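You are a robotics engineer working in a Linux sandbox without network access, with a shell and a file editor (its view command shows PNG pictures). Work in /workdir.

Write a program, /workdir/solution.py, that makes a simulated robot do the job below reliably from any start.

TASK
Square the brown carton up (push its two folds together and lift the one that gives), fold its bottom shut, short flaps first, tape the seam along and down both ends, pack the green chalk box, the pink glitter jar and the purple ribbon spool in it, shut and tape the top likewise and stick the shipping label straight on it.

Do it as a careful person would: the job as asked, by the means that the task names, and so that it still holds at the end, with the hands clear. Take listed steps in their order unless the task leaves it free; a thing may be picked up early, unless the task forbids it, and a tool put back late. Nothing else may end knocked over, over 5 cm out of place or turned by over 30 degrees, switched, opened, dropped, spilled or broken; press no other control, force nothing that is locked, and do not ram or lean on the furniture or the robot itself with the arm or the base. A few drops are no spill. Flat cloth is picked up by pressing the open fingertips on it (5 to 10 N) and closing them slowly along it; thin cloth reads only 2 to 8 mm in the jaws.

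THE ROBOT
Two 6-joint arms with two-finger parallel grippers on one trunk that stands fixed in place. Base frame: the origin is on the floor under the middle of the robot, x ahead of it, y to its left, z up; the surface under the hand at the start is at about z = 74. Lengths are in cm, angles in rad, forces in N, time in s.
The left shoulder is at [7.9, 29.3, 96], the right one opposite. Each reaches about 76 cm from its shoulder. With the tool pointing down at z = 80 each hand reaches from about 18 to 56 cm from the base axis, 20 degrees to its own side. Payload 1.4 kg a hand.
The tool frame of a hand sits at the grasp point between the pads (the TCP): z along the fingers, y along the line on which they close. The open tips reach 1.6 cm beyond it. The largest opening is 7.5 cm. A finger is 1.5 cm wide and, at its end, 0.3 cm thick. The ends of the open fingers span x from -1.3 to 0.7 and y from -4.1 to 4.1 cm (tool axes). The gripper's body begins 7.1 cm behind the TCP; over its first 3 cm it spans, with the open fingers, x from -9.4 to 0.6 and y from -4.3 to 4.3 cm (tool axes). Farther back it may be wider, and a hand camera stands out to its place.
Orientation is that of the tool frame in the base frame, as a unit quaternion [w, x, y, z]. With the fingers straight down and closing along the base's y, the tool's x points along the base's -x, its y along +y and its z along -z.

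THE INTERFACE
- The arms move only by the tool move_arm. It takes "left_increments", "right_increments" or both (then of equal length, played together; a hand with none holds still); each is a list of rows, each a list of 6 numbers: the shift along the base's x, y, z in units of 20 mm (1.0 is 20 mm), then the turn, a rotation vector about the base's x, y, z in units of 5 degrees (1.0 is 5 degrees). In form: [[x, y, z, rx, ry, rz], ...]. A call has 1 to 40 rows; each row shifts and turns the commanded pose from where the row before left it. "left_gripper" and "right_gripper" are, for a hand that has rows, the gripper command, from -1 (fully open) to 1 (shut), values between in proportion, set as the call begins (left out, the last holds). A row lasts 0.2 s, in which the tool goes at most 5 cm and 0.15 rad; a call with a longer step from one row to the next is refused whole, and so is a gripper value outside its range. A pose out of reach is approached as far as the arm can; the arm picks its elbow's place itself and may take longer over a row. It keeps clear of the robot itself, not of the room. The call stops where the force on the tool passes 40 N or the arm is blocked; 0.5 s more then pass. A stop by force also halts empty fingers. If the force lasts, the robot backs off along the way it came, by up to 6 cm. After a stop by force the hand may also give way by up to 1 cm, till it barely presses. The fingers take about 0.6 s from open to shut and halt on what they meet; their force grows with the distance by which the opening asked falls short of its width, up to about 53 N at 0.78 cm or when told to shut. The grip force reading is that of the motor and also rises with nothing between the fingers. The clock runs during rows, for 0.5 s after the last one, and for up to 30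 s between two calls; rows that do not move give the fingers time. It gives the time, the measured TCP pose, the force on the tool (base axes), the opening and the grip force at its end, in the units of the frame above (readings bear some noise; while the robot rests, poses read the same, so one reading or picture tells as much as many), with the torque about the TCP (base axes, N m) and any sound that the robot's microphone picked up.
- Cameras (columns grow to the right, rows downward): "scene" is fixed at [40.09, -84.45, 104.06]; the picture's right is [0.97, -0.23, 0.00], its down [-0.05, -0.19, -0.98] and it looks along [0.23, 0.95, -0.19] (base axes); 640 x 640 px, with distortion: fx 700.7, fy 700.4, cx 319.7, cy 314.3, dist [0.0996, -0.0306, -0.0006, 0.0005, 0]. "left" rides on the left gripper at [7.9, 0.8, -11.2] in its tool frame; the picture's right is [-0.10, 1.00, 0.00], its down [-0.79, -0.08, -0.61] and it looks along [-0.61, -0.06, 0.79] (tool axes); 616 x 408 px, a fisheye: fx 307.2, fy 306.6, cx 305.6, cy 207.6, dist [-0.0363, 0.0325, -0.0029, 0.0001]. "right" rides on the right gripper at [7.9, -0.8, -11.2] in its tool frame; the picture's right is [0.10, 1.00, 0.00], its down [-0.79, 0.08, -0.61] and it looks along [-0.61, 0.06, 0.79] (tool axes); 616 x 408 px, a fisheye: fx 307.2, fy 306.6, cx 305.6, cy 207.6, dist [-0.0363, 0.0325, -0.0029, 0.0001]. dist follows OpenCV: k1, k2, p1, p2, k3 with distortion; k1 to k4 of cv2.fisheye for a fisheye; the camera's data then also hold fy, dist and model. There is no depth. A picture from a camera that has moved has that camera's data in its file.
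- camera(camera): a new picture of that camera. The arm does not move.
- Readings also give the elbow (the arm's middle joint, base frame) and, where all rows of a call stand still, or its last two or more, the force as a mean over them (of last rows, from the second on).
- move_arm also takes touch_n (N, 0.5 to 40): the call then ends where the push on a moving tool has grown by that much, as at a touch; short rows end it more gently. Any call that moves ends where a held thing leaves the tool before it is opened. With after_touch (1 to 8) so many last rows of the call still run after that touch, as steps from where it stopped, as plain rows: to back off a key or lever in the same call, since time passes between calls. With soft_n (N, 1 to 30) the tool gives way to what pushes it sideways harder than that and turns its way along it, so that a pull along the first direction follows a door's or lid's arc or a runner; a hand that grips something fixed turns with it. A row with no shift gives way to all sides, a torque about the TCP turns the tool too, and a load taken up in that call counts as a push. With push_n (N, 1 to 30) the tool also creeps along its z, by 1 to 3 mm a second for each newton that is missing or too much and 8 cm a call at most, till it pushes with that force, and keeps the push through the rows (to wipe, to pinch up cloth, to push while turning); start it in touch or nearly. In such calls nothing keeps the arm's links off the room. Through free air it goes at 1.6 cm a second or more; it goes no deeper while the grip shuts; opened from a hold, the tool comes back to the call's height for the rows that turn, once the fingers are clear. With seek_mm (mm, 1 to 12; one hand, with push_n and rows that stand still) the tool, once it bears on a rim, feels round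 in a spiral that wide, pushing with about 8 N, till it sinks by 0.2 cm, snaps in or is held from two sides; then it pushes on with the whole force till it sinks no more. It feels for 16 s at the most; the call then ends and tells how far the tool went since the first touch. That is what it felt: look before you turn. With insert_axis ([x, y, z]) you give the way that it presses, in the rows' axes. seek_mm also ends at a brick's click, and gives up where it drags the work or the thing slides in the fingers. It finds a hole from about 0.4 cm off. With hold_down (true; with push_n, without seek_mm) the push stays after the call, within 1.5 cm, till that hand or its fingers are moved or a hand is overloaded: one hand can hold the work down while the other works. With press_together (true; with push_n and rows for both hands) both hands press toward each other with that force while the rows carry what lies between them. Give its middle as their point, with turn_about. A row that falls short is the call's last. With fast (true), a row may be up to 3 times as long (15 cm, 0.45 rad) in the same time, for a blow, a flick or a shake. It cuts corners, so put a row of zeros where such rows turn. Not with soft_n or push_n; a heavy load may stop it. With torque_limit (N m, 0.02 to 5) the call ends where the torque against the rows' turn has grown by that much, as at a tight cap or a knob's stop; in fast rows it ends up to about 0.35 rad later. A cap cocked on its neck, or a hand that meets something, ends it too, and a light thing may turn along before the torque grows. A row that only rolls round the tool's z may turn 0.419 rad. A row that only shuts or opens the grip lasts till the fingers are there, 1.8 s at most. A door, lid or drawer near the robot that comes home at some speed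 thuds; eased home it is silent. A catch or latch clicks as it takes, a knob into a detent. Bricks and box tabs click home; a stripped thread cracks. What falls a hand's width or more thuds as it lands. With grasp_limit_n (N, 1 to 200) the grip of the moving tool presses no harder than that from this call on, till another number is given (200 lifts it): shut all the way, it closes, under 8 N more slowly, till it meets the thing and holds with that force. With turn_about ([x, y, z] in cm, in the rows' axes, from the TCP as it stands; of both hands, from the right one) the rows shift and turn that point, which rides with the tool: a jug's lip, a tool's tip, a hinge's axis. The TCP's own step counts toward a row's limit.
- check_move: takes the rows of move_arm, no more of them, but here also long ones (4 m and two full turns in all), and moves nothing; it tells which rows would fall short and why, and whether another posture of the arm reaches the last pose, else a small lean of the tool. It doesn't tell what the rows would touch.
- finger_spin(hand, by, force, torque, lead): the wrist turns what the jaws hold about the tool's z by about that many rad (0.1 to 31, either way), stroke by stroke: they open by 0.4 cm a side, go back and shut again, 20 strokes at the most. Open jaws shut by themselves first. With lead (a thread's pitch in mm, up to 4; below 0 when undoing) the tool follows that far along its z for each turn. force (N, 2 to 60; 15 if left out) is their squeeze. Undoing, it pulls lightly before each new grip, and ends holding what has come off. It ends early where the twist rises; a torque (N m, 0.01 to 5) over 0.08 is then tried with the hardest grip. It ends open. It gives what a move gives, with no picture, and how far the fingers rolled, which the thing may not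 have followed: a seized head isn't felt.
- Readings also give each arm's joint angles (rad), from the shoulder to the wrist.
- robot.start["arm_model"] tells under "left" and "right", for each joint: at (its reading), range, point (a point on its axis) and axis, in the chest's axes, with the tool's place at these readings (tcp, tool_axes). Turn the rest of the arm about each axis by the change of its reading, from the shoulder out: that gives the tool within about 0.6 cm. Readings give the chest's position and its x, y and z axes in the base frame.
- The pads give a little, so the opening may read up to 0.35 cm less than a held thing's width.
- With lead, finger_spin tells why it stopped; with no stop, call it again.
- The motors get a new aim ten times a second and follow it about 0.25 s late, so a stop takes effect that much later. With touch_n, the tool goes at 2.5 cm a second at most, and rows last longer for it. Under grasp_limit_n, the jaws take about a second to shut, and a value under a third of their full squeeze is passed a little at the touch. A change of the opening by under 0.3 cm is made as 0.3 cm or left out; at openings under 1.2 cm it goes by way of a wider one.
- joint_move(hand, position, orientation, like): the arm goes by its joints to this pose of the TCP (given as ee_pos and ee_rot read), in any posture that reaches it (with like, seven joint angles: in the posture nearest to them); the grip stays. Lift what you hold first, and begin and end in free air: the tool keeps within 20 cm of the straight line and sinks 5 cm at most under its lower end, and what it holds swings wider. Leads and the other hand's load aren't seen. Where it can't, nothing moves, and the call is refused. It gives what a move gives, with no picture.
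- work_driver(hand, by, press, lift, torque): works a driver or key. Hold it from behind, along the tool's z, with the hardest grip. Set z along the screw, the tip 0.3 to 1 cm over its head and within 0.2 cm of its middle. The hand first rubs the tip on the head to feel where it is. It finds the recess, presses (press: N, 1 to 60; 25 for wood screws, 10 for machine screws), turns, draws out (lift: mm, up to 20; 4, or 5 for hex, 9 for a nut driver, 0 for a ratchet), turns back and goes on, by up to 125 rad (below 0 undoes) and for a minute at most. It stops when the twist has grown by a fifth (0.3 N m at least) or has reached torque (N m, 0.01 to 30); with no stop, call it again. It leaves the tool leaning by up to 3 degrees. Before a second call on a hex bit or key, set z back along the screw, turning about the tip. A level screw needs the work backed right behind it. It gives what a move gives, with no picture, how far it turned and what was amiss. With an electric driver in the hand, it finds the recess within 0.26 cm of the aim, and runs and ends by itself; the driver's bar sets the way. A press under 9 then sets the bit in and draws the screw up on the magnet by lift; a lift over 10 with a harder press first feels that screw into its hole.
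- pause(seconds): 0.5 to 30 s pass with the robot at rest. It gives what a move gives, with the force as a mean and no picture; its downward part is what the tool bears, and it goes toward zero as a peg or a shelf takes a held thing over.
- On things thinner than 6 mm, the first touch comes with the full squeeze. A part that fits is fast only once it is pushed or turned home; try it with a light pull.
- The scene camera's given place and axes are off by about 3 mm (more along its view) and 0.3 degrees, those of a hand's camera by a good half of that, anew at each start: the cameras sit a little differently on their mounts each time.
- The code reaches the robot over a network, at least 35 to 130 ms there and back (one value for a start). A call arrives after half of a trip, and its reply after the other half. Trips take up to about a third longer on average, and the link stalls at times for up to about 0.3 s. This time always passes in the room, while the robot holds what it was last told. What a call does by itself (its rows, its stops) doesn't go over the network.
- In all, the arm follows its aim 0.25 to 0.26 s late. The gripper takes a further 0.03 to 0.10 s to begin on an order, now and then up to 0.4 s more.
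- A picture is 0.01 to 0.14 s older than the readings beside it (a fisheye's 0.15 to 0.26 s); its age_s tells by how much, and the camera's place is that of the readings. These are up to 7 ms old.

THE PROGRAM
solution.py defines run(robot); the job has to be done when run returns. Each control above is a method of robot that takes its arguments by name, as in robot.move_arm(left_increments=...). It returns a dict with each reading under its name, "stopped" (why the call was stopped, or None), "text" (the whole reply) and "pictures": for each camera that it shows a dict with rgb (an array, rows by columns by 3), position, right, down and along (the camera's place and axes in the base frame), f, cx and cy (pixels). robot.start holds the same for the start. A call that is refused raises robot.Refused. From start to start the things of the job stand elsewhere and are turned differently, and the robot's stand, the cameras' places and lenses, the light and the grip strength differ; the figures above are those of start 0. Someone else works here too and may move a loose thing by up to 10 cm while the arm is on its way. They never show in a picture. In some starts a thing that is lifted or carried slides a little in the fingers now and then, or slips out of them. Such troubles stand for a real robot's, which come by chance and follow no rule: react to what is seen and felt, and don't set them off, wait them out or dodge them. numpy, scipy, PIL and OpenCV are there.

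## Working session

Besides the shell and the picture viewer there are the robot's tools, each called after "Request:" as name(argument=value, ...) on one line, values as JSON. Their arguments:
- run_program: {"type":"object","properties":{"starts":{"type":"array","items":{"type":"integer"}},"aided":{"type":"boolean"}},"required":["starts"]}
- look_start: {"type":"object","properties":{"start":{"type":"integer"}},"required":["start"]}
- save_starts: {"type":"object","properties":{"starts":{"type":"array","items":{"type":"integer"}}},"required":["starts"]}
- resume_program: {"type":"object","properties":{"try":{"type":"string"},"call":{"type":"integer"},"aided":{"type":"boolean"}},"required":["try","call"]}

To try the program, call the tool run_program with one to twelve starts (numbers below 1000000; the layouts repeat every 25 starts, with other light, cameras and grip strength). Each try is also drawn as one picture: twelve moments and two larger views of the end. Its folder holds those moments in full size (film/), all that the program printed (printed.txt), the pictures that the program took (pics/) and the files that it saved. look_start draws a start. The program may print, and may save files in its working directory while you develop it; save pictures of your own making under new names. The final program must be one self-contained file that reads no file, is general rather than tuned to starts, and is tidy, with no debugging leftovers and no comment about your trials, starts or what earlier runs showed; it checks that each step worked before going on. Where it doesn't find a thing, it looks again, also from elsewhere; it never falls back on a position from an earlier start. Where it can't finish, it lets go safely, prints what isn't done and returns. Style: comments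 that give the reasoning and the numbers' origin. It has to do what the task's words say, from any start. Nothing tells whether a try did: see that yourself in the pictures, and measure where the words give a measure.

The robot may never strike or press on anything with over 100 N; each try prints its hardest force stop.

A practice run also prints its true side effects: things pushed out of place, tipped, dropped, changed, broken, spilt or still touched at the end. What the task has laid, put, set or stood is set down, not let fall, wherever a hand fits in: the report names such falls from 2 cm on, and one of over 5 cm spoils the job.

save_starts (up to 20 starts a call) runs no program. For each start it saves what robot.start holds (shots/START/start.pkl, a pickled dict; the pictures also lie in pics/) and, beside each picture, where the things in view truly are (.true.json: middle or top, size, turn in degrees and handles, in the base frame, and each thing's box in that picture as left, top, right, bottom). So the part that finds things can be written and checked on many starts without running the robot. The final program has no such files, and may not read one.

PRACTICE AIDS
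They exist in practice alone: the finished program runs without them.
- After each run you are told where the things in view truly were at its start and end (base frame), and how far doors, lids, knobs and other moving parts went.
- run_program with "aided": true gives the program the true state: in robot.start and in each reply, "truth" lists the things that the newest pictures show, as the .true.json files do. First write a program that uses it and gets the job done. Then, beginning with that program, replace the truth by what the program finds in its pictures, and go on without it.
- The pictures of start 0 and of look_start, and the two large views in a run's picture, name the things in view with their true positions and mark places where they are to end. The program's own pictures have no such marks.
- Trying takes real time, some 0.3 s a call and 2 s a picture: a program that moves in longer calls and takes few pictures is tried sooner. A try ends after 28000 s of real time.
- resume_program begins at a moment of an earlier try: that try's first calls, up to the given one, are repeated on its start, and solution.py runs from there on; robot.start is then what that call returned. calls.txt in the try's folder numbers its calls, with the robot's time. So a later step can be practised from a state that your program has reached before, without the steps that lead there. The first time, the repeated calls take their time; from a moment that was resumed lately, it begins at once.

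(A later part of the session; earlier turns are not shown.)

Request:
run_program(starts=[212,222,156,181], aided=true)

```text
start 212: the program ran to its end; ended at 1346 s after 696 calls; force stops 0; side effects: none; picture: runs/134_start212/film.png
truly, at the start (base frame, cm): brown carton middle [51.9, -13.6, 74.2], turned -72.0 degrees; green chalk box middle [41.7, 4.7, 75.2], turned 95.0 degrees; brown carton inside top [47.7, -14.9, 81.3], turned -72.0 degrees; pink glitter jar middle [57.4, 10.4, 75.8], turned 72.0 degrees; purple ribbon spool middle [50.0, 10.2, 75.4], turned -180.0 degrees; shipping label middle [65.9, 15.2, 81.5], turned -79.0 degrees; brown carton left bottom flap middle [43.2, -13.3, 74.8], turned to 0.0 degrees (shut 90.0, open 0.0); brown carton front bottom flap middle [43.7, -16.2, 74.2], turned to 0.0 degrees (shut 90.0, open 0.0); brown carton left wall middle [51.0, -10.7, 74.8], turned to 2.0 degrees (shut 90.0, open 0.0); brown carton back bottom flap middle [48.1, -29.5, 75.1], turned to 0.0 degrees (shut 90.0, open 0.0); brown carton right bottom flap middle [49.4, -32.3, 74.4], turned to -0.0 degrees (shut 90.0, open 0.0); brown carton back wall middle [56.3, -26.8, 75.1], turned to 178.0 degrees (shut 90.0, open 0.0); brown carton left top flap middle [58.8, -8.1, 74.8], turned to 0.0 degrees (shut 90.0, open 0.0); brown carton right wall middle [57.2, -29.7, 74.4], turned to 2.0 degrees (shut 90.0, open 0.0); brown carton front top flap middle [60.1, -10.9, 74.2], turned to 0.0 degrees (shut 90.0, open 0.0); label feeder middle [69.2, 15.9, 77.7], turned -79.0 degrees
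truly, at the end (base frame, cm): brown carton middle [54.2, -10.1, 79.2], turned -45.0 degrees; shipping label middle [47.0, -17.5, 84.5], turned -135.0 degrees; blue tape gun middle [55.8, -54.4, 76.9], turned 12.0 degrees; brown carton back wall middle [44.1, -20.4, 79.2], turned to 90.8 degrees (shut 90.0, open 0.0); brown carton back top flap middle [46.6, -17.8, 84.3], turned to 90.1 degrees (shut 90.0, open 0.0)
truly, parts that move: brown carton left bottom flap turns from 90 (shut) to 0 (open) degrees: 0 at the start, 0 to 147.6 on the way, 89.7 at the end; brown carton front bottom flap turns from 90 (shut) to 0 (open) degrees: 0 at the start, -1.9 to 90.3 on the way, 90 at the end; brown carton left wall turns from 90 (shut) to 0 (open) degrees: 2 at the start, 2 to 135 on the way, 89.2 at the end; brown carton back bottom flap turns from 90 (shut) to 0 (open) degrees: 0 at the start, -14.1 to 90.3 on the way, 90 at the end; brown carton right bottom flap turns from 90 (shut) to 0 (open) degrees: -0 at the start, -0 to 141.9 on the way, 89.7 at the end; brown carton back wall turns from 90 (shut) to 0 (open) degrees: 178 at the start, 45 to 178 on the way, 90.8 at the end; brown carton left top flap turns from 90 (shut) to 0 (open) degrees: 0 at the start, 0 to 145.6 on the way, 89.9 at the end; brown carton right wall turns from 90 (shut) to 0 (open) degrees: 2 at the start, 2 to 135 on the way, 89.2 at the end
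The carton is packed, taped and labelled.

start 222: the program ran to its end; ended at 1547 s after 786 calls; force stops 0; side effects: none; picture: runs/134_start222/film.png
truly, at the start (base frame, cm): brown carton middle [51.5, -22.5, 74.2], turned -109.0 degrees; green chalk box middle [35.0, 1.4, 75.2], turned 178.0 degrees; brown carton inside top [47.3, -21.1, 81.3], turned -109.0 degrees; pink glitter jar middle [45.3, 5.6, 75.8], turned 76.0 degrees; purple ribbon spool middle [49.6, -4.6, 75.4], turned -148.0 degrees; shipping label middle [62.6, 4.2, 81.5], turned -73.0 degrees; brown carton back bottom flap middle [38.8, -33.0, 75.1], turned to 0.0 degrees (shut 90.0, open 0.0); brown carton front bottom flap middle [43.3, -19.7, 74.2], turned to 0.0 degrees (shut 90.0, open 0.0); brown carton left bottom flap middle [44.6, -17.0, 74.8], turned to 0.0 degrees (shut 90.0, open 0.0); brown carton right bottom flap middle [38.2, -36.0, 74.4], turned to -0.0 degrees (shut 90.0, open 0.0); brown carton back wall middle [47.0, -35.8, 75.1], turned to 178.0 degrees (shut 90.0, open 0.0); brown carton left wall middle [52.5, -19.6, 74.8], turned to 2.0 degrees (shut 90.0, open 0.0); brown carton right wall middle [46.1, -38.6, 74.4], turned to 2.0 degrees (shut 90.0, open 0.0); brown carton back top flap middle [55.2, -38.5, 75.1], turned to 0.0 degrees (shut 90.0, open 0.0); brown carton front top flap middle [59.7, -25.3, 74.2], turned to 0.0 degrees (shut 90.0, open 0.0); brown carton left top flap middle [60.3, -22.3, 74.8], turned to 0.0 degrees (shut 90.0, open 0.0)
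truly, at the end (base frame, cm): brown carton middle [54.6, -12.3, 79.2], turned -43.0 degrees; shipping label middle [47.3, -19.8, 84.5], turned -134.0 degrees; blue tape gun middle [49.7, -65.4, 76.9], turned 22.0 degrees; brown carton back wall middle [44.9, -22.9, 79.2], turned to 91.0 degrees (shut 90.0, open 0.0); brown carton back top flap middle [47.4, -20.3, 84.3], turned to 90.1 degrees (shut 90.0, open 0.0); brown carton right top flap middle [54.6, -22.2, 83.9], turned to 89.8 degrees (shut 90.0, open 0.0)
truly, parts that move: brown carton back bottom flap turns from 90 (shut) to 0 (open) degrees: 0 at the start, -23 to 90.3 on the way, 90 at the end; brown carton front bottom flap turns from 90 (shut) to 0 (open) degrees: 0 at the start, -1.8 to 90.3 on the way, 90 at the end; brown carton left bottom flap turns from 90 (shut) to 0 (open) degrees: 0 at the start, 0 to 145.9 on the way, 89.7 at the end; brown carton right bottom flap turns from 90 (shut) to 0 (open) degrees: -0 at the start, -0 to 144.1 on the way, 89.7 at the end; brown carton back wall turns from 90 (shut) to 0 (open) degrees: 178 at the start, 45 to 178 on the way, 91 at the end; brown carton left wall turns from 90 (shut) to 0 (open) degrees: 2 at the start, 2 to 135 on the way, 89 at the end; brown carton right wall turns from 90 (shut) to 0 (open) degrees: 2 at the start, 2 to 135 on the way, 89 at the end; brown carton back top flap turns from 90 (shut) to 0 (open) degrees: 0 at the start, -1.8 to 90.3 on the way, 90.1 at the end
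Could not tape its bottom: stopped in row 7 (right hand): the held thing left the tool; the commanded pose is now the measured one
The carton is packed, taped and labelled.

start 156: the program ran to its end; ended at 1413 s after 720 calls; force stops 0; side effects: none; picture: runs/134_start156/film.png
truly, at the start (base frame, cm): brown carton middle [46.2, -15.0, 74.2], turned -60.0 degrees; green chalk box middle [31.3, 0.6, 75.2], turned -85.0 degrees; brown carton inside top [42.4, -17.3, 81.3], turned -60.0 degrees; pink glitter jar middle [44.8, 2.6, 75.8], turned -121.0 degrees; purple ribbon spool middle [38.6, 14.2, 75.4], turned -69.0 degrees; shipping label middle [48.5, 21.2, 81.5], turned -107.0 degrees; brown carton left bottom flap middle [37.6, -16.6, 74.8], turned to 0.0 degrees (shut 90.0, open 0.0); brown carton front bottom flap middle [38.8, -19.4, 74.2], turned to 0.0 degrees (shut 90.0, open 0.0); label feeder middle [51.7, 20.2, 77.7], turned -107.0 degrees; brown carton left wall middle [44.7, -12.4, 74.8], turned to 2.0 degrees (shut 90.0, open 0.0); brown carton left top flap middle [51.8, -8.2, 74.8], turned to 0.0 degrees (shut 90.0, open 0.0); brown carton back bottom flap middle [45.9, -31.4, 75.1], turned to 0.0 degrees (shut 90.0, open 0.0); brown carton front top flap middle [53.7, -10.6, 74.2], turned to 0.0 degrees (shut 90.0, open 0.0); brown carton back wall middle [53.3, -27.1, 75.1], turned to 178.0 degrees (shut 90.0, open 0.0); brown carton right bottom flap middle [47.8, -33.8, 74.4], turned to -0.0 degrees (shut 90.0, open 0.0); brown carton right wall middle [54.9, -29.7, 74.4], turned to 2.0 degrees (shut 90.0, open 0.0)
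truly, at the end (base frame, cm): brown carton middle [55.1, -8.1, 79.2], turned -44.0 degrees; shipping label middle [48.2, -15.6, 84.5], turned -134.0 degrees; blue tape gun middle [50.1, -51.1, 76.9], turned 24.0 degrees; brown carton back wall middle [45.4, -18.7, 79.2], turned to 91.8 degrees (shut 90.0, open 0.0); brown carton back top flap middle [47.9, -16.1, 84.3], turned to 90.1 degrees (shut 90.0, open 0.0)
truly, parts that move: brown carton left bottom flap turns from 90 (shut) to 0 (open) degrees: 0 at the start, 0 to 148.2 on the way, 89.7 at the end; brown carton front bottom flap turns from 90 (shut) to 0 (open) degrees: 0 at the start, -1.5 to 90.3 on the way, 90 at the end; brown carton left wall turns from 90 (shut) to 0 (open) degrees: 2 at the start, 2 to 135 on the way, 88.2 at the end; brown carton left top flap turns from 90 (shut) to 0 (open) degrees: 0 at the start, 0 to 146.6 on the way, 89.8 at the end; brown carton back bottom flap turns from 90 (shut) to 0 (open) degrees: 0 at the start, -13.8 to 90.3 on the way, 90 at the end; brown carton front top flap turns from 90 (shut) to 0 (open) degrees: 0 at the start, 0 to 90.2 on the way, 90.1 at the end; brown carton back wall turns from 90 (shut) to 0 (open) degrees: 178 at the start, 45 to 178 on the way, 91.8 at the end; brown carton right bottom flap turns from 90 (shut) to 0 (open) degrees: -0 at the start, -0 to 145.2 on the way, 89.7 at the end
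Could not tape its bottom: stopped in row 7 (right hand): the held thing left the tool; the commanded pose is now the measured one
The carton is packed, taped and labelled.

start 181: the program ran to its end; ended at 890 s after 450 calls; force stops 0; side effects: none; picture: runs/134_start181/film.png
truly, at the start (base frame, cm): brown carton middle [46.2, -15.0, 74.2], turned -60.0 degrees; green chalk box middle [31.3, 0.6, 75.2], turned -85.0 degrees; brown carton inside top [42.4, -17.3, 81.3], turned -60.0 degrees; pink glitter jar middle [44.8, 2.6, 75.8], turned -121.0 degrees; purple ribbon spool middle [38.6, 14.2, 75.4], turned -69.0 degrees; shipping label middle [48.5, 21.2, 81.5], turned -107.0 degrees; brown carton left bottom flap middle [37.6, -16.6, 74.8], turned to 0.0 degrees (shut 90.0, open 0.0); brown carton front bottom flap middle [38.8, -19.4, 74.2], turned to 0.0 degrees (shut 90.0, open 0.0); brown carton left wall middle [44.7, -12.4, 74.8], turned to 2.0 degrees (shut 90.0, open 0.0); label feeder middle [51.7, 20.2, 77.7], turned -107.0 degrees; brown carton back bottom flap middle [45.9, -31.4, 75.1], turned to 0.0 degrees (shut 90.0, open 0.0); brown carton left top flap middle [51.8, -8.2, 74.8], turned to 0.0 degrees (shut 90.0, open 0.0); brown carton right bottom flap middle [47.8, -33.8, 74.4], turned to -0.0 degrees (shut 90.0, open 0.0); brown carton front top flap middle [53.7, -10.6, 74.2], turned to 0.0 degrees (shut 90.0, open 0.0); brown carton back wall middle [53.3, -27.1, 75.1], turned to 178.0 degrees (shut 90.0, open 0.0); brown carton right wall middle [54.9, -29.7, 74.4], turned to 2.0 degrees (shut 90.0, open 0.0)
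truly, at the end (base frame, cm): brown carton middle [40.8, -17.6, 86.1], turned -43.0 degrees; green chalk box middle [31.5, 20.1, 75.2], turned -140.0 degrees; brown carton inside top [45.7, -12.3, 90.6], turned -43.0 degrees; pink glitter jar middle [41.6, 30.3, 75.8], turned 100.0 degrees; shipping label middle [48.5, 21.2, 81.5], turned -107.0 degrees; brown carton front bottom flap middle [43.2, -15.0, 91.2], turned to 90.3 degrees (shut 90.0, open 0.0); brown carton front top flap middle [40.9, -17.5, 77.5], turned to 1.5 degrees (shut 90.0, open 0.0); brown carton right bottom flap middle [50.7, -16.9, 90.8], turned to 90.0 degrees (shut 90.0, open 0.0); brown carton right wall middle [53.3, -19.3, 86.1], turned to 88.9 degrees (shut 90.0, open 0.0)
truly, parts that move: brown carton left bottom flap turns from 90 (shut) to 0 (open) degrees: 0 at the start, 0 to 147.2 on the way, 90 at the end; brown carton front bottom flap turns from 90 (shut) to 0 (open) degrees: 0 at the start, -3.2 to 90.3 on the way, 90.3 at the end; brown carton left wall turns from 90 (shut) to 0 (open) degrees: 2 at the start, 2 to 134.8 on the way, 88.9 at the end; brown carton back bottom flap turns from 90 (shut) to 0 (open) degrees: 0 at the start, -12.7 to 90.3 on the way, 90.3 at the end; brown carton left top flap turns from 90 (shut) to 0 (open) degrees: 0 at the start, 0 to 0 on the way, -0 at the end; brown carton right bottom flap turns from 90 (shut) to 0 (open) degrees: -0 at the start, -0 to 143.5 on the way, 90 at the end; brown carton front top flap turns from 90 (shut) to 0 (open) degrees: 0 at the start, 0 to 1.5 on the way, 1.5 at the end; brown carton back wall turns from 90 (shut) to 0 (open) degrees: 178 at the start, 45.2 to 178 on the way, 91.1 at the end
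Could not tape its bottom: stopped in row 12 (right hand): the held thing left the tool; the commanded pose is now the measured one
Could not tape its bottom: row 1 (row 1: joint 6 at its end (1 is at the shoulder); short by 0.8 cm and 0.105 rad)
Could not tape its bottom: row 1 (row 1: joint 6 at its end (1 is at the shoulder); short by 0.7 cm and 0.14 rad)
Could not tape its bottom: row 1 (row 1: joint 6 at its end (1 is at the shoulder); short by 0.8 cm and 0.122 rad)
Could not put the gun back: row 1 (row 1: joint 6 at its end (1 is at the shoulder); short by 0.7 cm and 0.14 rad)
Could not put the gun back: row 1 (row 1: joint 4, 6 at its end (1 is at the shoulder); short by 0.8 cm and 0.122 rad)
Could not put the gun back: row 1 (row 1: joint 4, 6 at its end (1 is at the shoulder); short by 0.7 cm and 0.122 rad)
Could not put the gun back: row 1 (row 1: joint 4, 6 at its end (1 is at the shoulder); short by 0.7 cm and 0.122 rad)
Not done: tape its bottom, turn it over, pack it, fold its top, tape its top, stick the label on, put the gun back
```

```bash
cd /workdir; for s in 222 156; do echo == $s; sed -n '/===== 5/,/===== 6/p' runs/134_start$s/log.txt | cut -c1-250 | head -24; done; echo == 181; sed -n '/===== 5/,$p' runs/134_start181/log.txt | cut -c1-330 | head -70
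```

```text
== 222
===== 5 tape its bottom
  sees gun [ 78.3 -69.6  -1.6] 0.73 2
  hover 287 gun [-0.4 -0.   1. ] 0.65
      err 0.0 -0.0 yaw 0.4
  hover 293 gun [1.  1.5 2.4] 0.67
      err -0.5 0.9 yaw 2.8
  sees gun [ 78.1 -69.5  -1.3] 0.7 2
  hover 300 gun [-0.1 -0.3  0.2] 0.67
      err -0.0 -0.1 yaw -0.1
  hover 306 gun [0.9 1.7 3. ] 0.65
      err -0.6 0.9 yaw 2.9
#307 gun r tip 57.1 -66.1 75.2 lag -0.1 -0.1 -0.1 (0 0 0) F (-4 5 2) g 2.18
  STOP 308 stopped in row 7 (right hand): the held thing left the tool; the commanded pose is now the measured one
TROUBLE stopped in row 7 (right hand): the held thing left the tool; the commanded pose is now the measured one ['move_gun:take_gun(rig, lambda gun: carry_grip(rig', 'take_gun:rise(rig, "right", 5, speed=1.0)', 'rise:rig.go(side, *[eased(rig, side, r
  #315 SEE 45.9 -16.2 137.8 S sh 1 (90 90 40 40) q 0.96 | err 0.1 0.3 0.0 1 wall 88.7 B 88,87,41,41 T 0,0,0,1
  sees gun [ 78.2 -69.6   1. ] 0.72 2
  hover 322 gun [-0.3 -0.2  0.3] 0.61
      err 0.0 -0.0 yaw 0.3
  hover 328 gun [1.9 2.2 3.7] 0.75
      err -1.0 1.3 yaw 4.0
  sees gun [ 78.2 -69.3   1.4] 0.69 2
  hover 335 gun [-0.1 -0.5 -0.3] 0.6
      err -0.1 -0.0 yaw 0.0
  hover 338 gun [ 0.5 -0.3 -0.9] 0.68
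== 156
===== 5 tape its bottom
  sees gun [ 64.  -72.9  10.2] 0.72 2
  hover 267 gun [ 0.6 -0.2 -0.1] 0.68
      err -0.4 -0.0 yaw -1.9
  hover 273 gun [0.7 1.2 2.3] 0.72
      err -0.8 0.6 yaw 0.4
#274 gun r tip 43.6 -73.3 75.5 lag 0.1 0.1 0.2 (0 0 0) F (0 1 4) g 2.18
  STOP 275 stopped in row 7 (right hand): the held thing left the tool; the commanded pose is now the measured one
TROUBLE stopped in row 7 (right hand): the held thing left the tool; the commanded pose is now the measured one ['move_gun:take_gun(rig, lambda gun: carry_grip(rig', 'take_gun:rise(rig, "right", 5, speed=1.0)', 'rise:rig.go(side, *[eased(rig, side, r
  #282 SEE 44.8 -12.8 133.5 S sh 0 (90 90 40 40) q 0.95 | err -0.0 0.2 0.0 1 wall 88.1 B 89,88,41,41 T 0,0,0,-
  sees gun [ 64.  -72.3  14.6] 0.73 2
  hover 289 gun [ 1.1 -0.5 -0.4] 0.61
      err -0.7 -0.1 yaw -1.8
  hover 295 gun [0.5 0.9 1.7] 0.87
      err -1.0 0.4 yaw -0.1
#296 gun r tip 42.3 -74.7 75.5 lag -0.1 0.2 0.0 (0 0 0) F (-1 -1 2) g 2.18
    gun centre off -1.0 -0.2 0.2 yaw 15.0 tilt 0
    gun centre off -1.0 -0.1 0.0 yaw 37.0 tilt 1
      err -0.8 0.2 yaw -1.0
      err -0.8 0.2 yaw -1.0
  sees gun [ 63.9 -51.8  34.1] 0.72 2
  sees gun [ 63.5 -51.5  36.4] 0.72 2
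  hover 315 gun [ 0.2 -0.4 -0.4] 0.71
      err 0.3 0.2 yaw -1.0
== 181
===== 5 tape its bottom
  sees gun [ 64.4 -72.6  11. ] 0.72 2
  hover 262 gun [0.1 0.1 0.6] 0.7
      err -0.2 0.0 yaw -1.4
  hover 268 gun [0.8 1.3 2.2] 0.71
      err -0.7 0.8 yaw 0.8
  sees gun [ 64.4 -72.6  10.6] 0.73 2
  hover 275 gun [0.2 0.  0.8] 0.7
      err -0.2 0.0 yaw -1.6
  hover 281 gun [0.8 1.4 2.7] 0.7
      err -0.7 0.8 yaw 1.0
#282 gun r tip 43.5 -73.3 75.6 lag 0.1 0.1 0.2 (0 0 0) F (1 -3 3) g 2.17
    gun centre off -0.4 -0.2 -0.2 yaw 12.0 tilt 1
    gun centre off -0.4 -0.0 -0.3 yaw 37.0 tilt 0
      err -0.4 0.3 yaw -1.0
      err -0.4 0.3 yaw -1.0
  sees gun [ 64.6 -51.5  33.9] 0.72 2
  sees gun [ 64.3 -51.1  36.4] 0.72 2
  hover 301 gun [ 0.4 -0.4 -0.3] 0.7
      err 0.5 0.3 yaw -0.9
  hover 307 gun [-0.2 -0.4 -1.4] 0.63
      err 0.5 0.3 yaw -2.4
#308 gun r tip 47.8 -59.6 75.0 lag 0.1 -0.1 0.1 (0 0 0) F (-1 0 3) g 2.2
    gun centre off -0.5 0.1 0.0 yaw 37.0 tilt 1
  grip [0.3 0.2 0.9 3.3] 90 0.4
  confirm [-0.   0.1 -0.1] 0.94 0.94
#316 down 28 l tip 41.1 -8.4 92.2 lag 0.1 -0.1 0.5 (-1 0 0) F (1 -2 17) g 3.97
  #316  box 45.2 -12.6 86.1 yaw 135 z (0 0 -10) wall 88.9 B 90,90,90,90 T 0,-,1,-
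#317 -12.4 -4.1 -10.0 0.0 0.0 at -12.0 0.4 -4.8 box -0.1 0.1  B 90,90,90,90 
    gun centre off -0.7 0.0 0.6 yaw 112.0 tilt 94
#321 -11.5 -4.1 -10.0 0.0 0.0 at -11.6 -0.1 -3.7 box -0.1 0.1  B 90,90,90,90 
#322 -11.5 -4.1 -10.0 5.0 0.0 at -11.5 0.0 -3.8 box -0.0 0.1 rip B 90,90,90,90 
#323 -11.5 -1.4 -10.0 5.0 0.0 at -11.5 0.1 -1.5 box -0.0 0.1 rip B 90,90,90,90 
#324 -11.5 -0.8 -10.0 2.8 0.0 at -11.2 -0.0 -1.1 box -0.0 0.1  B 90,90,90,90 
#325 -11.5 -0.4 -10.0 2.8 0.0 at -11.2 0.0 -0.6 box -0.0 0.1  B 90,90,90,90 
#326 -11.5 0.0 -10.0 2.8 0.0 at -10.8 0.0 0.0 box -0.0 0.1  B 90,90,90,90 
#327 -11.5 0.4 -10.0 2.8 0.0 at -9.8 0.2 0.7 box -0.1 0.1  B 90,90,90,90 
#328 -11.1 0.8 -10.0 2.8 0.0 at -7.7 0.6 0.9 box -0.1 0.1  B 90,90,90,90 
#329 -7.3 1.2 -10.0 0.3 5.5 at -6.9 0.3 1.0 box -0.1 0.1 rip B 90,90,90,90 
#330 -4.0 1.2 -10.0 0.3 5.5 at -4.6 0.1 1.1 box -0.1 0.1 rip, rip B 90,90,90,90 
#336 2.0 1.2 20.0 0.3 5.5 at 2.3 0.5 1.0 box -0.0 0.1 rip, rip, rip, rip B 90,90,90,90 
#337 8.5 1.2 55.0 0.3 5.5 at 8.7 0.1 0.9 box -0.0 0.1 rip, rip, rip, rip B 90,90,90,90 
#338 9.2 1.2 55.0 0.3 4.5 at 9.6 0.0 0.8 box -0.0 0.1  B 90,90,90,90 
#339 9.7 1.2 55.0 0.3 4.5 at 11.2 0.0 -0.6 box -0.0 0.1  B 90,90,90,90 
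#340 11.5 -1.5 55.0 -3.0 0.5 at 11.3 0.3 -1.7 box -0.0 0.1  B 90,90,90,90 
#341 11.5 -1.6 55.0 -5.0 0.0 at 11.3 0.3 -1.6 box -0.0 0.2 rip B 90,90,90,90 
#342 11.5 -4.1 55.0 -5.0 0.0 at 11.0 0.3 -3.5 box -0.3 -0.1 rip B 90,90,90,90 
#343 11.5 -4.1 27.0 -3.5 0.0 at 11.8 -0.2 -3.7 box -0.3 -0.1 snap B 90,90,90,90 
#344 11.5 -4.1 27.0 0.0 0.0 at 12.3 -0.2 -3.7 box -0.3 -0.1  B 90,90,90,90 
#345 14.5 -4.1 27.0 0.0 0.0 at 14.8 -0.0 -4.0 box -0.4 -0.1  B 90,90,90,90 
  STOP 350 stopped in row 12 (right hand): the held thing left the tool; the commanded pose is now the measured one
  SOUND 350 ['thud']
TROUBLE stopped in row 12 (right hand): the held thing left the tool; the commanded pose is now the measured one ['lay_gun:travel(rig, "right", eased(rig, "right",', 'travel:rig.play({side: path[1:]}, {side: gap}, ']
  #358 SEE 45.6 -12.5 135.3 S sh -1 (90 90 90 90) q 0.94 | err -0.1 0.2 0.0 2 wall 88.9 B 90,90,90,90 T 0,0,2,-
  sees gun [ 72.4 -42.  105.8] 0.69 2
  !! margin 363 right -0.23 [-0.4  1.4  0.2  1.6  1.4 -2.3]
  catch up 364 right False [ 1.4 -1.2  0.3] [ -2.5  -3.6 -13.6]
  !! margin 364 right -0.23 [-0.4  1.4  0.2  1.6  1.4 -2.3]
  STOP 365 row 1 (row 1: joint 6 at its end (1 is at the shoulder); short by 0.8 cm and 0.105 rad)
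TROUBLE row 1 (row 1: joint 6 at its end (1 is at the shoulder); short by 0.8 cm and 0.105 rad) ['move_gun:take_gun(rig, lambda gun: carry_grip(rig', 'take_gun:grip = close_in(rig, "right", "gun", cho', 'close_in:travel(rig, side, tool(hover), gap=gap, ', 'travel:return rig.catch_up(side)', 'catch_up:self.play({side: [arm.aim] *
  !! margin 365 right 0.01 [-0.4  1.4  0.3  1.5  1.4 -2. ]
  catch up 367 right False [-0.3  0.  -0.9] [ 0.5 -0.1  1. ]
  #373 SEE 45.6 -12.6 135.5 S sh -1 (90 90 90 90) q 0.94 | err -0.0 0.2 0.0 2 wall 88.9 B 90,90,90,90 T 0,0,2,-
  sees gun [ 72.2 -42.1 106.6] 0.68 2
  !! margin 378 right -0.25 [-0.4  1.4  0.2  1.6  1.4 -2.3]
  catch up 379 right False [ 1.  -1.2 -0.2] [ -2.4  -2.3 -14.8]
  !! margin 379 right -0.25 [-0.4  1.4  0.2  1.6  1.4 -2.3]
  STOP 380 row 1 (row 1: joint 6 at its end (1 is at the shoulder); short by 0.7 cm and 0.14 rad)
TROUBLE row 1 (row 1: joint 6 at its end (1 is at the shoulder); short by 0.7 cm and 0.14 rad) ['move_gun:take_gun(rig, lambda gun: carry_grip(rig', 'take_gun:grip = close_in(rig, "right", "gun", cho', 'close_in:travel(rig, side, tool(hover), gap=gap, ', 'travel:return rig.catch_up(side)', 'catch_up:self.play({side: [arm.aim] * 
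  #387 SEE 45.6 -12.6 135.2 S sh -2 (90 90 90 90) q 0.94 | err -0.0 0.1 0.0 2 wall 88.9 B 90,90,90,90 T 0,0,2,-
```

```bash
cd /workdir; cat src/60_tape.py
```

```text
# ---------------------------------------------------------------- the tape gun
# Frame: origin on the table under the pressure roller as the gun lies on its side plate,
# x from the handle to the head, y toward the blade and the roll.

ROLLER, MIDPLANE, HANDLE = 1.2, 2.9, 2.2  # the roller's radius, the middle plane's height, the handle's width
GUN_WEIGHT, GUN_MIDDLE = 3.5, vec(-12, 5, MIDPLANE)
GUN_BALLS = np.array([(0, 0, z, 1.4) for z in (-1.6, 0, 1.6)] + [(-3, 1.5, z, 1.8) for z in (-1.2, 1.2)]
                     + [(-10.5 + 2.8 * cosd(t), 6.2 + 2.8 * sind(t), 0, 2.9) for t in range(0, 360, 45)]
                     + [(x, 3.35, 0, 1.9) for x in np.arange(-28.5, -14, 2.5)]) + (0, 0, MIDPLANE, 0)


def on_handle(x, lean, camera_to_head=False):
    return Pose((x, 3.35, MIDPLANE - 0.4), axes(vec(sind(lean), 0, -cosd(lean)), y=-Y if camera_to_head else Y))


# Only the working grip lets the wrist lead the gun along the seam, but it takes a gun only near by and
# turned to the left. The others reach ever farther, and hold it ever farther from its weight.
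WORK_GRIP = on_handle(-19, 10, True)
CARRY_GRIPS = [on_handle(*at) for at in ((-21.5, 10), (-21.5, 25), (-22, 40), (-24, 48))]


def carry_grip(rig, *places):
    """The first grip in which the gun is easily reached at all these places, or else the best."""
    return max(CARRY_GRIPS, key=lambda grip: min(0.15, *(rig.margin("right", place @ grip) for place in places)))


def burden(rig, grip):
    """Tells the right arm that it bears the gun in this grip."""
    arm = rig.arms["right"]
    arm.holds, arm.held = ("gun", grip), placed(grip.inv(), GUN_BALLS)
    arm.weight, arm.weight_at, arm.push_at = GUN_WEIGHT, grip.inv()(GUN_MIDDLE), grip.inv()(MIDPLANE * Z)


def take_gun(rig, choose):
    find(rig, "gun", "right")
    grip = close_in(rig, "right", "gun", choose, 6.0, hover=7)
    rig.homes.setdefault("gun", rig.things["gun"])
    rig.grip("right", 0, grasp_limit_n=200)
    st(rig, 'gun', 'right')  # DEV
    if not -0.4 < rig.gap("right") - HANDLE < 0.7:
        raise Trouble("missed the gun's handle")
    burden(rig, grip)
    del rig.room["gun"]
    rise(rig, "right", 5, speed=1.0)
    showgun(rig, grip)  # DEV


def lay_gun(rig, place):
    grip = rig.arms["right"].holds[1]
    travel(rig, "right", eased(rig, "right", place @ grip + 4 * Z), speed=2.2)
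    rig.settle("right")
    showgun(rig, grip)  # DEV
    rig.go("right", eased(rig, "right", place @ grip), speed=0.6)
    rig.arms["right"].empty()
    put(rig, "gun", place)
    rig.go("right", rig.aim("right"))  # the arm no longer bears its weight
    rig.grip("right", 6.0)
    showerr(rig, "gun", place)  # DEV
    rise(rig, "right", 7)
    showerr(rig, "gun", place)  # DEV


def move_gun(rig, place):
    for _ in range(3):
        if alike(rig.things["gun"], place, 2.5, 8):
            return
        take_gun(rig, lambda gun: carry_grip(rig, gun, place))
        lay_gun(rig, place)
        find(rig, "gun", "right")
    raise Trouble("the gun does not come to lie where it should")


def measure_grip(rig):
    """How the gun truly sits in the working grip, from the rims of its roll and core in the hand's camera."""
    def grip(dx, dy, dz, pitch):
        return WORK_GRIP.turned(rot(Y, pitch), WORK_GRIP.p) + (dx, dy, dz)

    def misses(numbers):
        return ((view.project((tool @ grip(*numbers).inv())(points)) - pixels) * normals).sum(1)

    view, tool, ring, numbers = rig.look("right"), rig.where("right"), circle(1, 0, 90), np.zeros(4)
    warmth = view.chroma[..., 0] - view.chroma[..., 1]
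    for reach in (35, 15, 7, 4):
        gun, found = tool @ grip(*numbers).inv(), []
        # Glare may bleach the roll, so its blue core leads.
        for radius, channel in [(3.75, -warmth)] + [(5.5, warmth)] * (reach < 10):
            rim = radius * ring + (-10.5, 6.2, 5.3)
            pixels, normals, sharp = view.edges(channel, gun(rim), ring @ gun.R.T, np.cross(Z, ring) @ gun.R.T,
                                                reach, 0.1)
            found.append((rim[sharp], pixels[sharp], normals[sharp]))
        points, pixels, normals = map(np.concatenate, zip(*found))
        if len(points) < 15:
            raise Trouble("the gun is not in the hand as it should be")
        numbers = least_squares(lambda numbers: np.r_[misses(numbers), reach * numbers * (0, 1, 1, 0.03)],
                                numbers, loss="soft_l1").x
    note("  grip", numbers, len(points), np.median(np.abs(misses(numbers))))  # DEV
    numbers[1:] -= (numbers[1], 0, 1.2)  # what a gun that sits true reads, by the dark seam round its core
    burden(rig, grip(*numbers))
    if not alike(grip(*numbers), WORK_GRIP, 1.6, 7):
        raise Trouble("the gun has slid in the fingers")
    return grip(*numbers)


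def gun_tool(x, z, lean, grip=WORK_GRIP):
    """The tool, in the carton's top frame, with the roller at (x, z) and the handle leaning lean
    degrees the way it goes."""
    along, toward_blade = vec(-sind(lean), 0, -cosd(lean)), vec(-cosd(lean), 0, sind(lean))
    roller = Pose((x, 0, z), np.column_stack([along, toward_blade, np.cross(along, toward_blade)]))
    return roller @ Pose(-MIDPLANE * Z) @ grip


AT_WALL = HALF[0] + ROLLER
TAIL = -4.1  # where the strip ends on each end wall: short of the other seam's strip
# The left hand on the far flap, low beside the gun's way and rolled so that its camera passes over the feeder.
# The first of these bends the wrist least; the others stretch the arm ever less.
BRACES = [tip_at(vec(6, -5.6, 0), aslant(bearing, 64) @ rot(Z, -55), EDGE) for bearing in range(-51, -35, 3)]


def tape_seam(rig, carton):
    """Rolls one strip up the right end, along the seam and down the left end, where the blade cuts
    it. The left hand holds the flaps down, then the carton against the roller's push. Once the tape
    sticks the strip is finished come what may, as breaking off would tear it."""
    top, arm = carton.top(), rig.arms["right"]

    def roll(x, z, lean, ahead, down, rest=0):
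        held = vec(0, 0, rig.arms["left"].push[2]) - 0.6 * ahead * top.R[:, 0]
        rig.play({"right": rig.line("right", top @ gun_tool(x, z, lean, grip), speed=0.5, spin=0.05),
                  "left": [rig.aim("left")]},
                 pushes={"right": top.R @ vec(ahead, 0, -down), "left": held}, rest=rest)
        at = top.inv()(rig.where("right")(arm.push_at))
        note(f'#{rig.robot.n}', f1((x, z, lean, ahead, down)), 'at', f1(at), 'box', f1((top.inv() @ true_box(rig)).p[:2]), rig.reply.get('heard', ''), flapstr(rig.robot.truth)[10:24])  # DEV
        return at

    def lay(x, z, lean, ahead, down, rest=0, presses=(1, 1.2, 1.4)):
        """The tape sticks only under some 3 N, and then it is heard to rip off the roll; else press harder."""
        rig.sounds = ""
        for harder in presses:
            at = roll(x, z, lean, harder * ahead, harder * down, rest)
            if "snap" in rig.sounds:
                raise Trouble("the tape has torn")
            if "rip" in rig.sounds:
                break
            rest = 2
        return at

    travel(rig, "right", top @ gun_tool(-15, TAIL, -10), speed=2.2, rest=2)
    grip = measure_grip(rig)
    hold_shut(rig, carton)
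    roll(-AT_WALL - 0.9, TAIL, -10, 0, 0)
    rig.settle("right", point=arm.push_at)
    showgun(rig, grip)  # DEV
    roll(-AT_WALL, TAIL, -10, 0, 0)
    lay(-AT_WALL, TAIL, -10, 5, 0, rest=2)
    if "rip" not in rig.sounds:
        raise Trouble("the tape does not catch on the end wall")
    x, _, z = lay(-AT_WALL, -1.4, -10, 5, 0)
    # Over the edge the roller springs forward, 1.2 cm for each newton; it goes on from where it has got to.
    for z in np.arange(max(z + 0.4, -0.8), 3, 0.4):
        if x > -9.0:  # the long flaps begin 0.7 cm short of the wall
            break
        x = roll(-AT_WALL + max(0, z - 0.4), z, -10, 2.8, 0)[0]
    arm.aim, arm.push = top @ gun_tool(x, ROLLER, -10, grip), -5 * Z
    lay(x + 0.4, ROLLER, -10, 0.3, 5.5, rest=2)  # the tape tears if it is drawn over 4 cm without sticking
    lay(max(-4, x + 2), ROLLER, -10, 0.3, 5.5)
    carton.flaps[:] = 90
    rig.play({"left": [rig.aim("left")] * 2}, pushes={"left": NO_PUSH})
    rig.go("left", rig.aim("left") + (3 * Z + 2 * top.R[:, 0]), speed=1)
    # A nearly straight arm reads forces that are not there, and is stopped for them.
    brace = max((top @ pose for pose in BRACES), key=lambda pose: min(0.3, rig.margin("left", pose)))
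    rig.go("left", brace + 3 * Z, brace + 1.5 * Z, gap=0)
    rig.go("left", brace, speed=0.5)
    rig.play({"left": [brace] * 3}, pushes={"left": -9.5 * Z})
    lay(2, ROLLER, 20, 0.3, 5.5)
    z = lay(8.5, ROLLER, 55, 0.3, 5.5)[2]
    for x in np.arange(9.2, 14.5, 0.5):
        if z < 0:
            break
        z = roll(x, ROLLER, 55, 0.3, 4.5)[2]
    roll(AT_WALL, -1.5, 55, -3, 0.5)
    roll(AT_WALL, -1.6, 55, -5, 0)
    lay(AT_WALL, TAIL, 55, -5, 0, presses=(1, 1.15))  # any harder would push the carton from under the brace
    # Raising the handle by some 20 degrees brings the blade onto the tape.
    for lean in (27, 18, 10):
        roll(AT_WALL, TAIL, lean, -3.5, 0)
        if "snap" in rig.sounds:
            break
    roll(AT_WALL, TAIL, lean, 0, 0)
    roll(AT_WALL + 3, TAIL, 27, 0, 0)
    rig.go("right", top @ gun_tool(AT_WALL + 4, 3, 27, grip), speed=1)
    rig.play({"left": [rig.aim("left")] * 2}, pushes={"left": NO_PUSH})
    rig.shift("left", 5 * Z)
    rig.room["carton"] = carton.block()


def shows(views, face, spots, beside):
    """The share of the spots on a face of the carton (a frame, z outward) that look unlike the bare card
    beside each in any view, as glare may hide that in one. None if most of them are out of sight."""
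    points = face(np.stack([spots, *beside]))
    seen, unlike = np.zeros((2, len(spots)), bool)
    for view in views:
        if unit(view.pose.p - face.p) @ face.R[:, 2] > 0.45:  # seen more aslant, the tape's sheen hides its colour
            clear, *looks = (view.sample(channel, points.reshape(-1, 3)).reshape(points.shape[:2])
                             for channel in (1.0 - view.hidden, np.log(view.light), *view.chroma.transpose(2, 0, 1)))
            looks, clear = np.stack(looks, 2), clear.min(0) > 0.9
            seen |= clear
            # Sheen may make the tape as light and as blue as card, but it stays redder (by 0.1 in log R/G).
            # So weighted, tape and label differ from card by 0.25 and more, card from card by under 0.15.
            unlike |= clear & (np.linalg.norm((looks[0] - looks[1:]) * (1, 2.5, 1), axis=2).min(0) > 0.16)
    return unlike[seen].mean() if seen.mean() > 0.6 else None


def check_tape(views, carton):
    """The strip must lie on both flaps all along, and run 3 cm down the ends, as far as these are in view."""
    top = carton.top()
    faces = [(top, np.arange(-9, 9.1, 1))]
    faces += [(top @ Pose(g * HALF[0] * X, rot(Y, 90 * g)), g * np.arange(1, 3.1, 0.4)) for g in (1, -1)]
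    for face, xs in faces:
        spots = np.array([(x, y, 0) for x in xs for y in (-0.8, 0.8)])
        share = shows(views, face, spots, [spots * (1, 0, 0) + y * Y for y in (-5, 5)])
        note("  tape", share)  # DEV
        if share is not None and share < 0.6:
            raise Trouble("the tape does not cover the seam and both ends")
```

View /workdir/runs/134_start181/film.png

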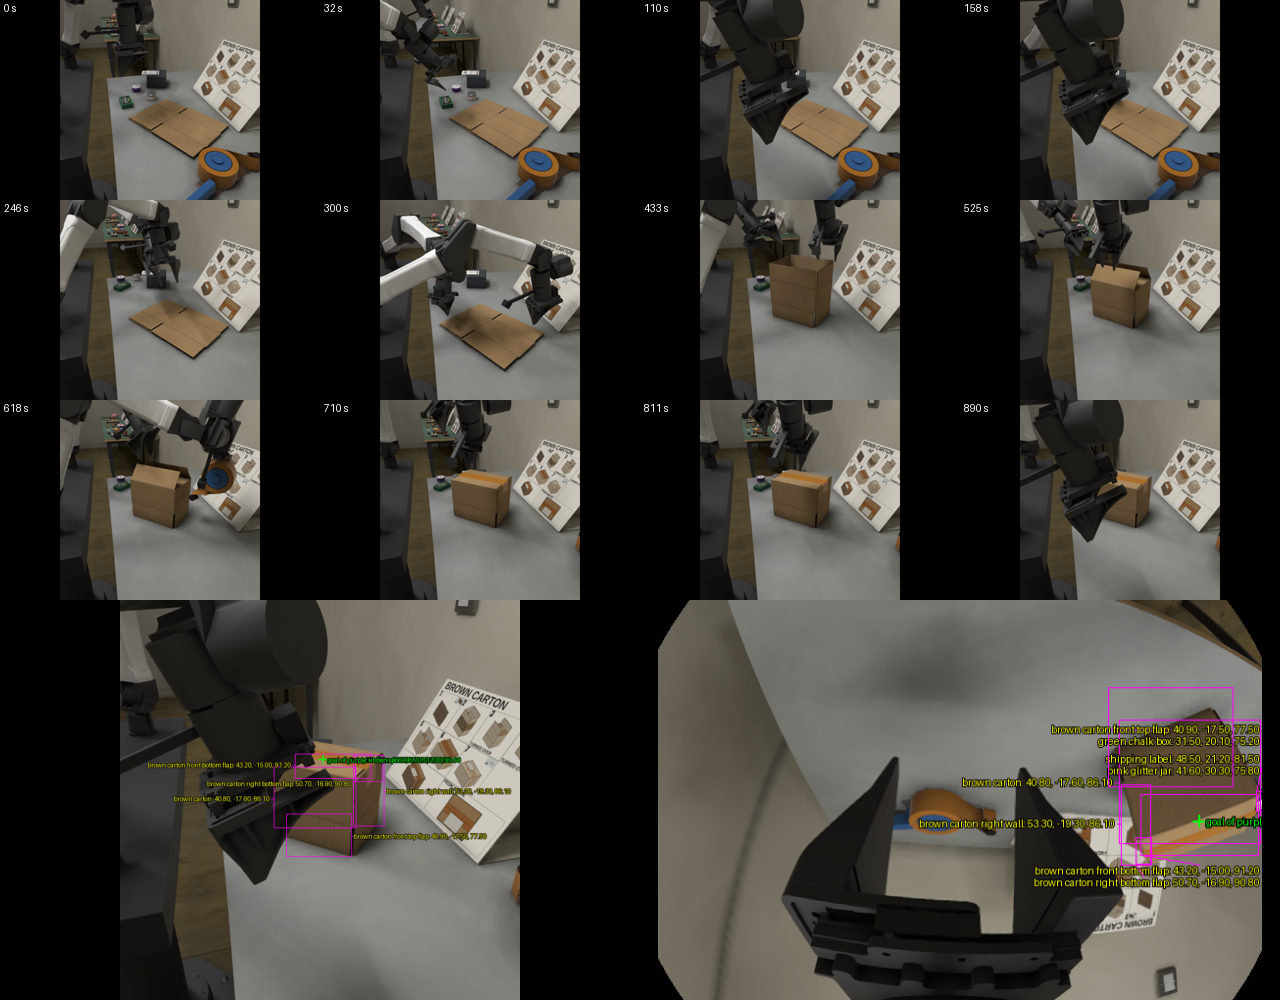

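```bash
cd /workdir; rm -f view/a.png; ls -d runs/1[0-3][0-9]_* | wc -l; for d in runs/1[0-3][0-9]_*; do n=$(grep -c "left the tool" $d/printed.txt 2>/dev/null); if [ "$n" -gt 0 ]; then echo "$(basename $d) [$(tail -1 $d/printed.txt | cut -c1-30)] $(grep "left the tool" $d/printed.txt | sed 's/Could not //; s/: stopped in row/ r/; s/hand).*//' | tr '\n' ';') $(grep "^TROUBLE.*left the tool" $d/log.txt 2>/dev/null | grep -o "'[a-z_]*:" | tr -d "':" | tr '\n' ' ' | cut -c1-90)"; fi; done; for r in 104 109 110 113 114 115 127 130 134; do echo -n "$r:$(ls -d runs/${r}_* | wc -l) "; done
```

```text
112
104_start129 [Not done: fold its top, tape i] fold its top r 4 (left ;fold its top r 4 (left ;fold its top r 6 (left ;fold its top r 6 (left ; fold_short fold_short fold_short fold_short 
110_start155 [Not done: make room, square th] make room r 3 (left ; clear_item take_item rise 
113_start184 [The carton is packed, taped an] put the gun back r 7 (right ; move_gun lay_gun travel 
114_start206 [The carton is packed, taped an] make room r 5 (left ; 
130_start218 [The carton is packed, taped an] pack it r 3 (left ; 
130_start223 [The carton is packed, taped an] pack it r 3 (left ; 
134_start156 [The carton is packed, taped an] tape its bottom r 7 (right ; move_gun take_gun rise 
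134_start181 [Not done: tape its bottom, tur] tape its bottom r 12 (right ; lay_gun travel 
134_start222 [The carton is packed, taped an] tape its bottom r 7 (right ; move_gun take_gun rise 
104:12 109:12 110:12 113:12 114:12 115:2 127:8 130:12 134:4 
```

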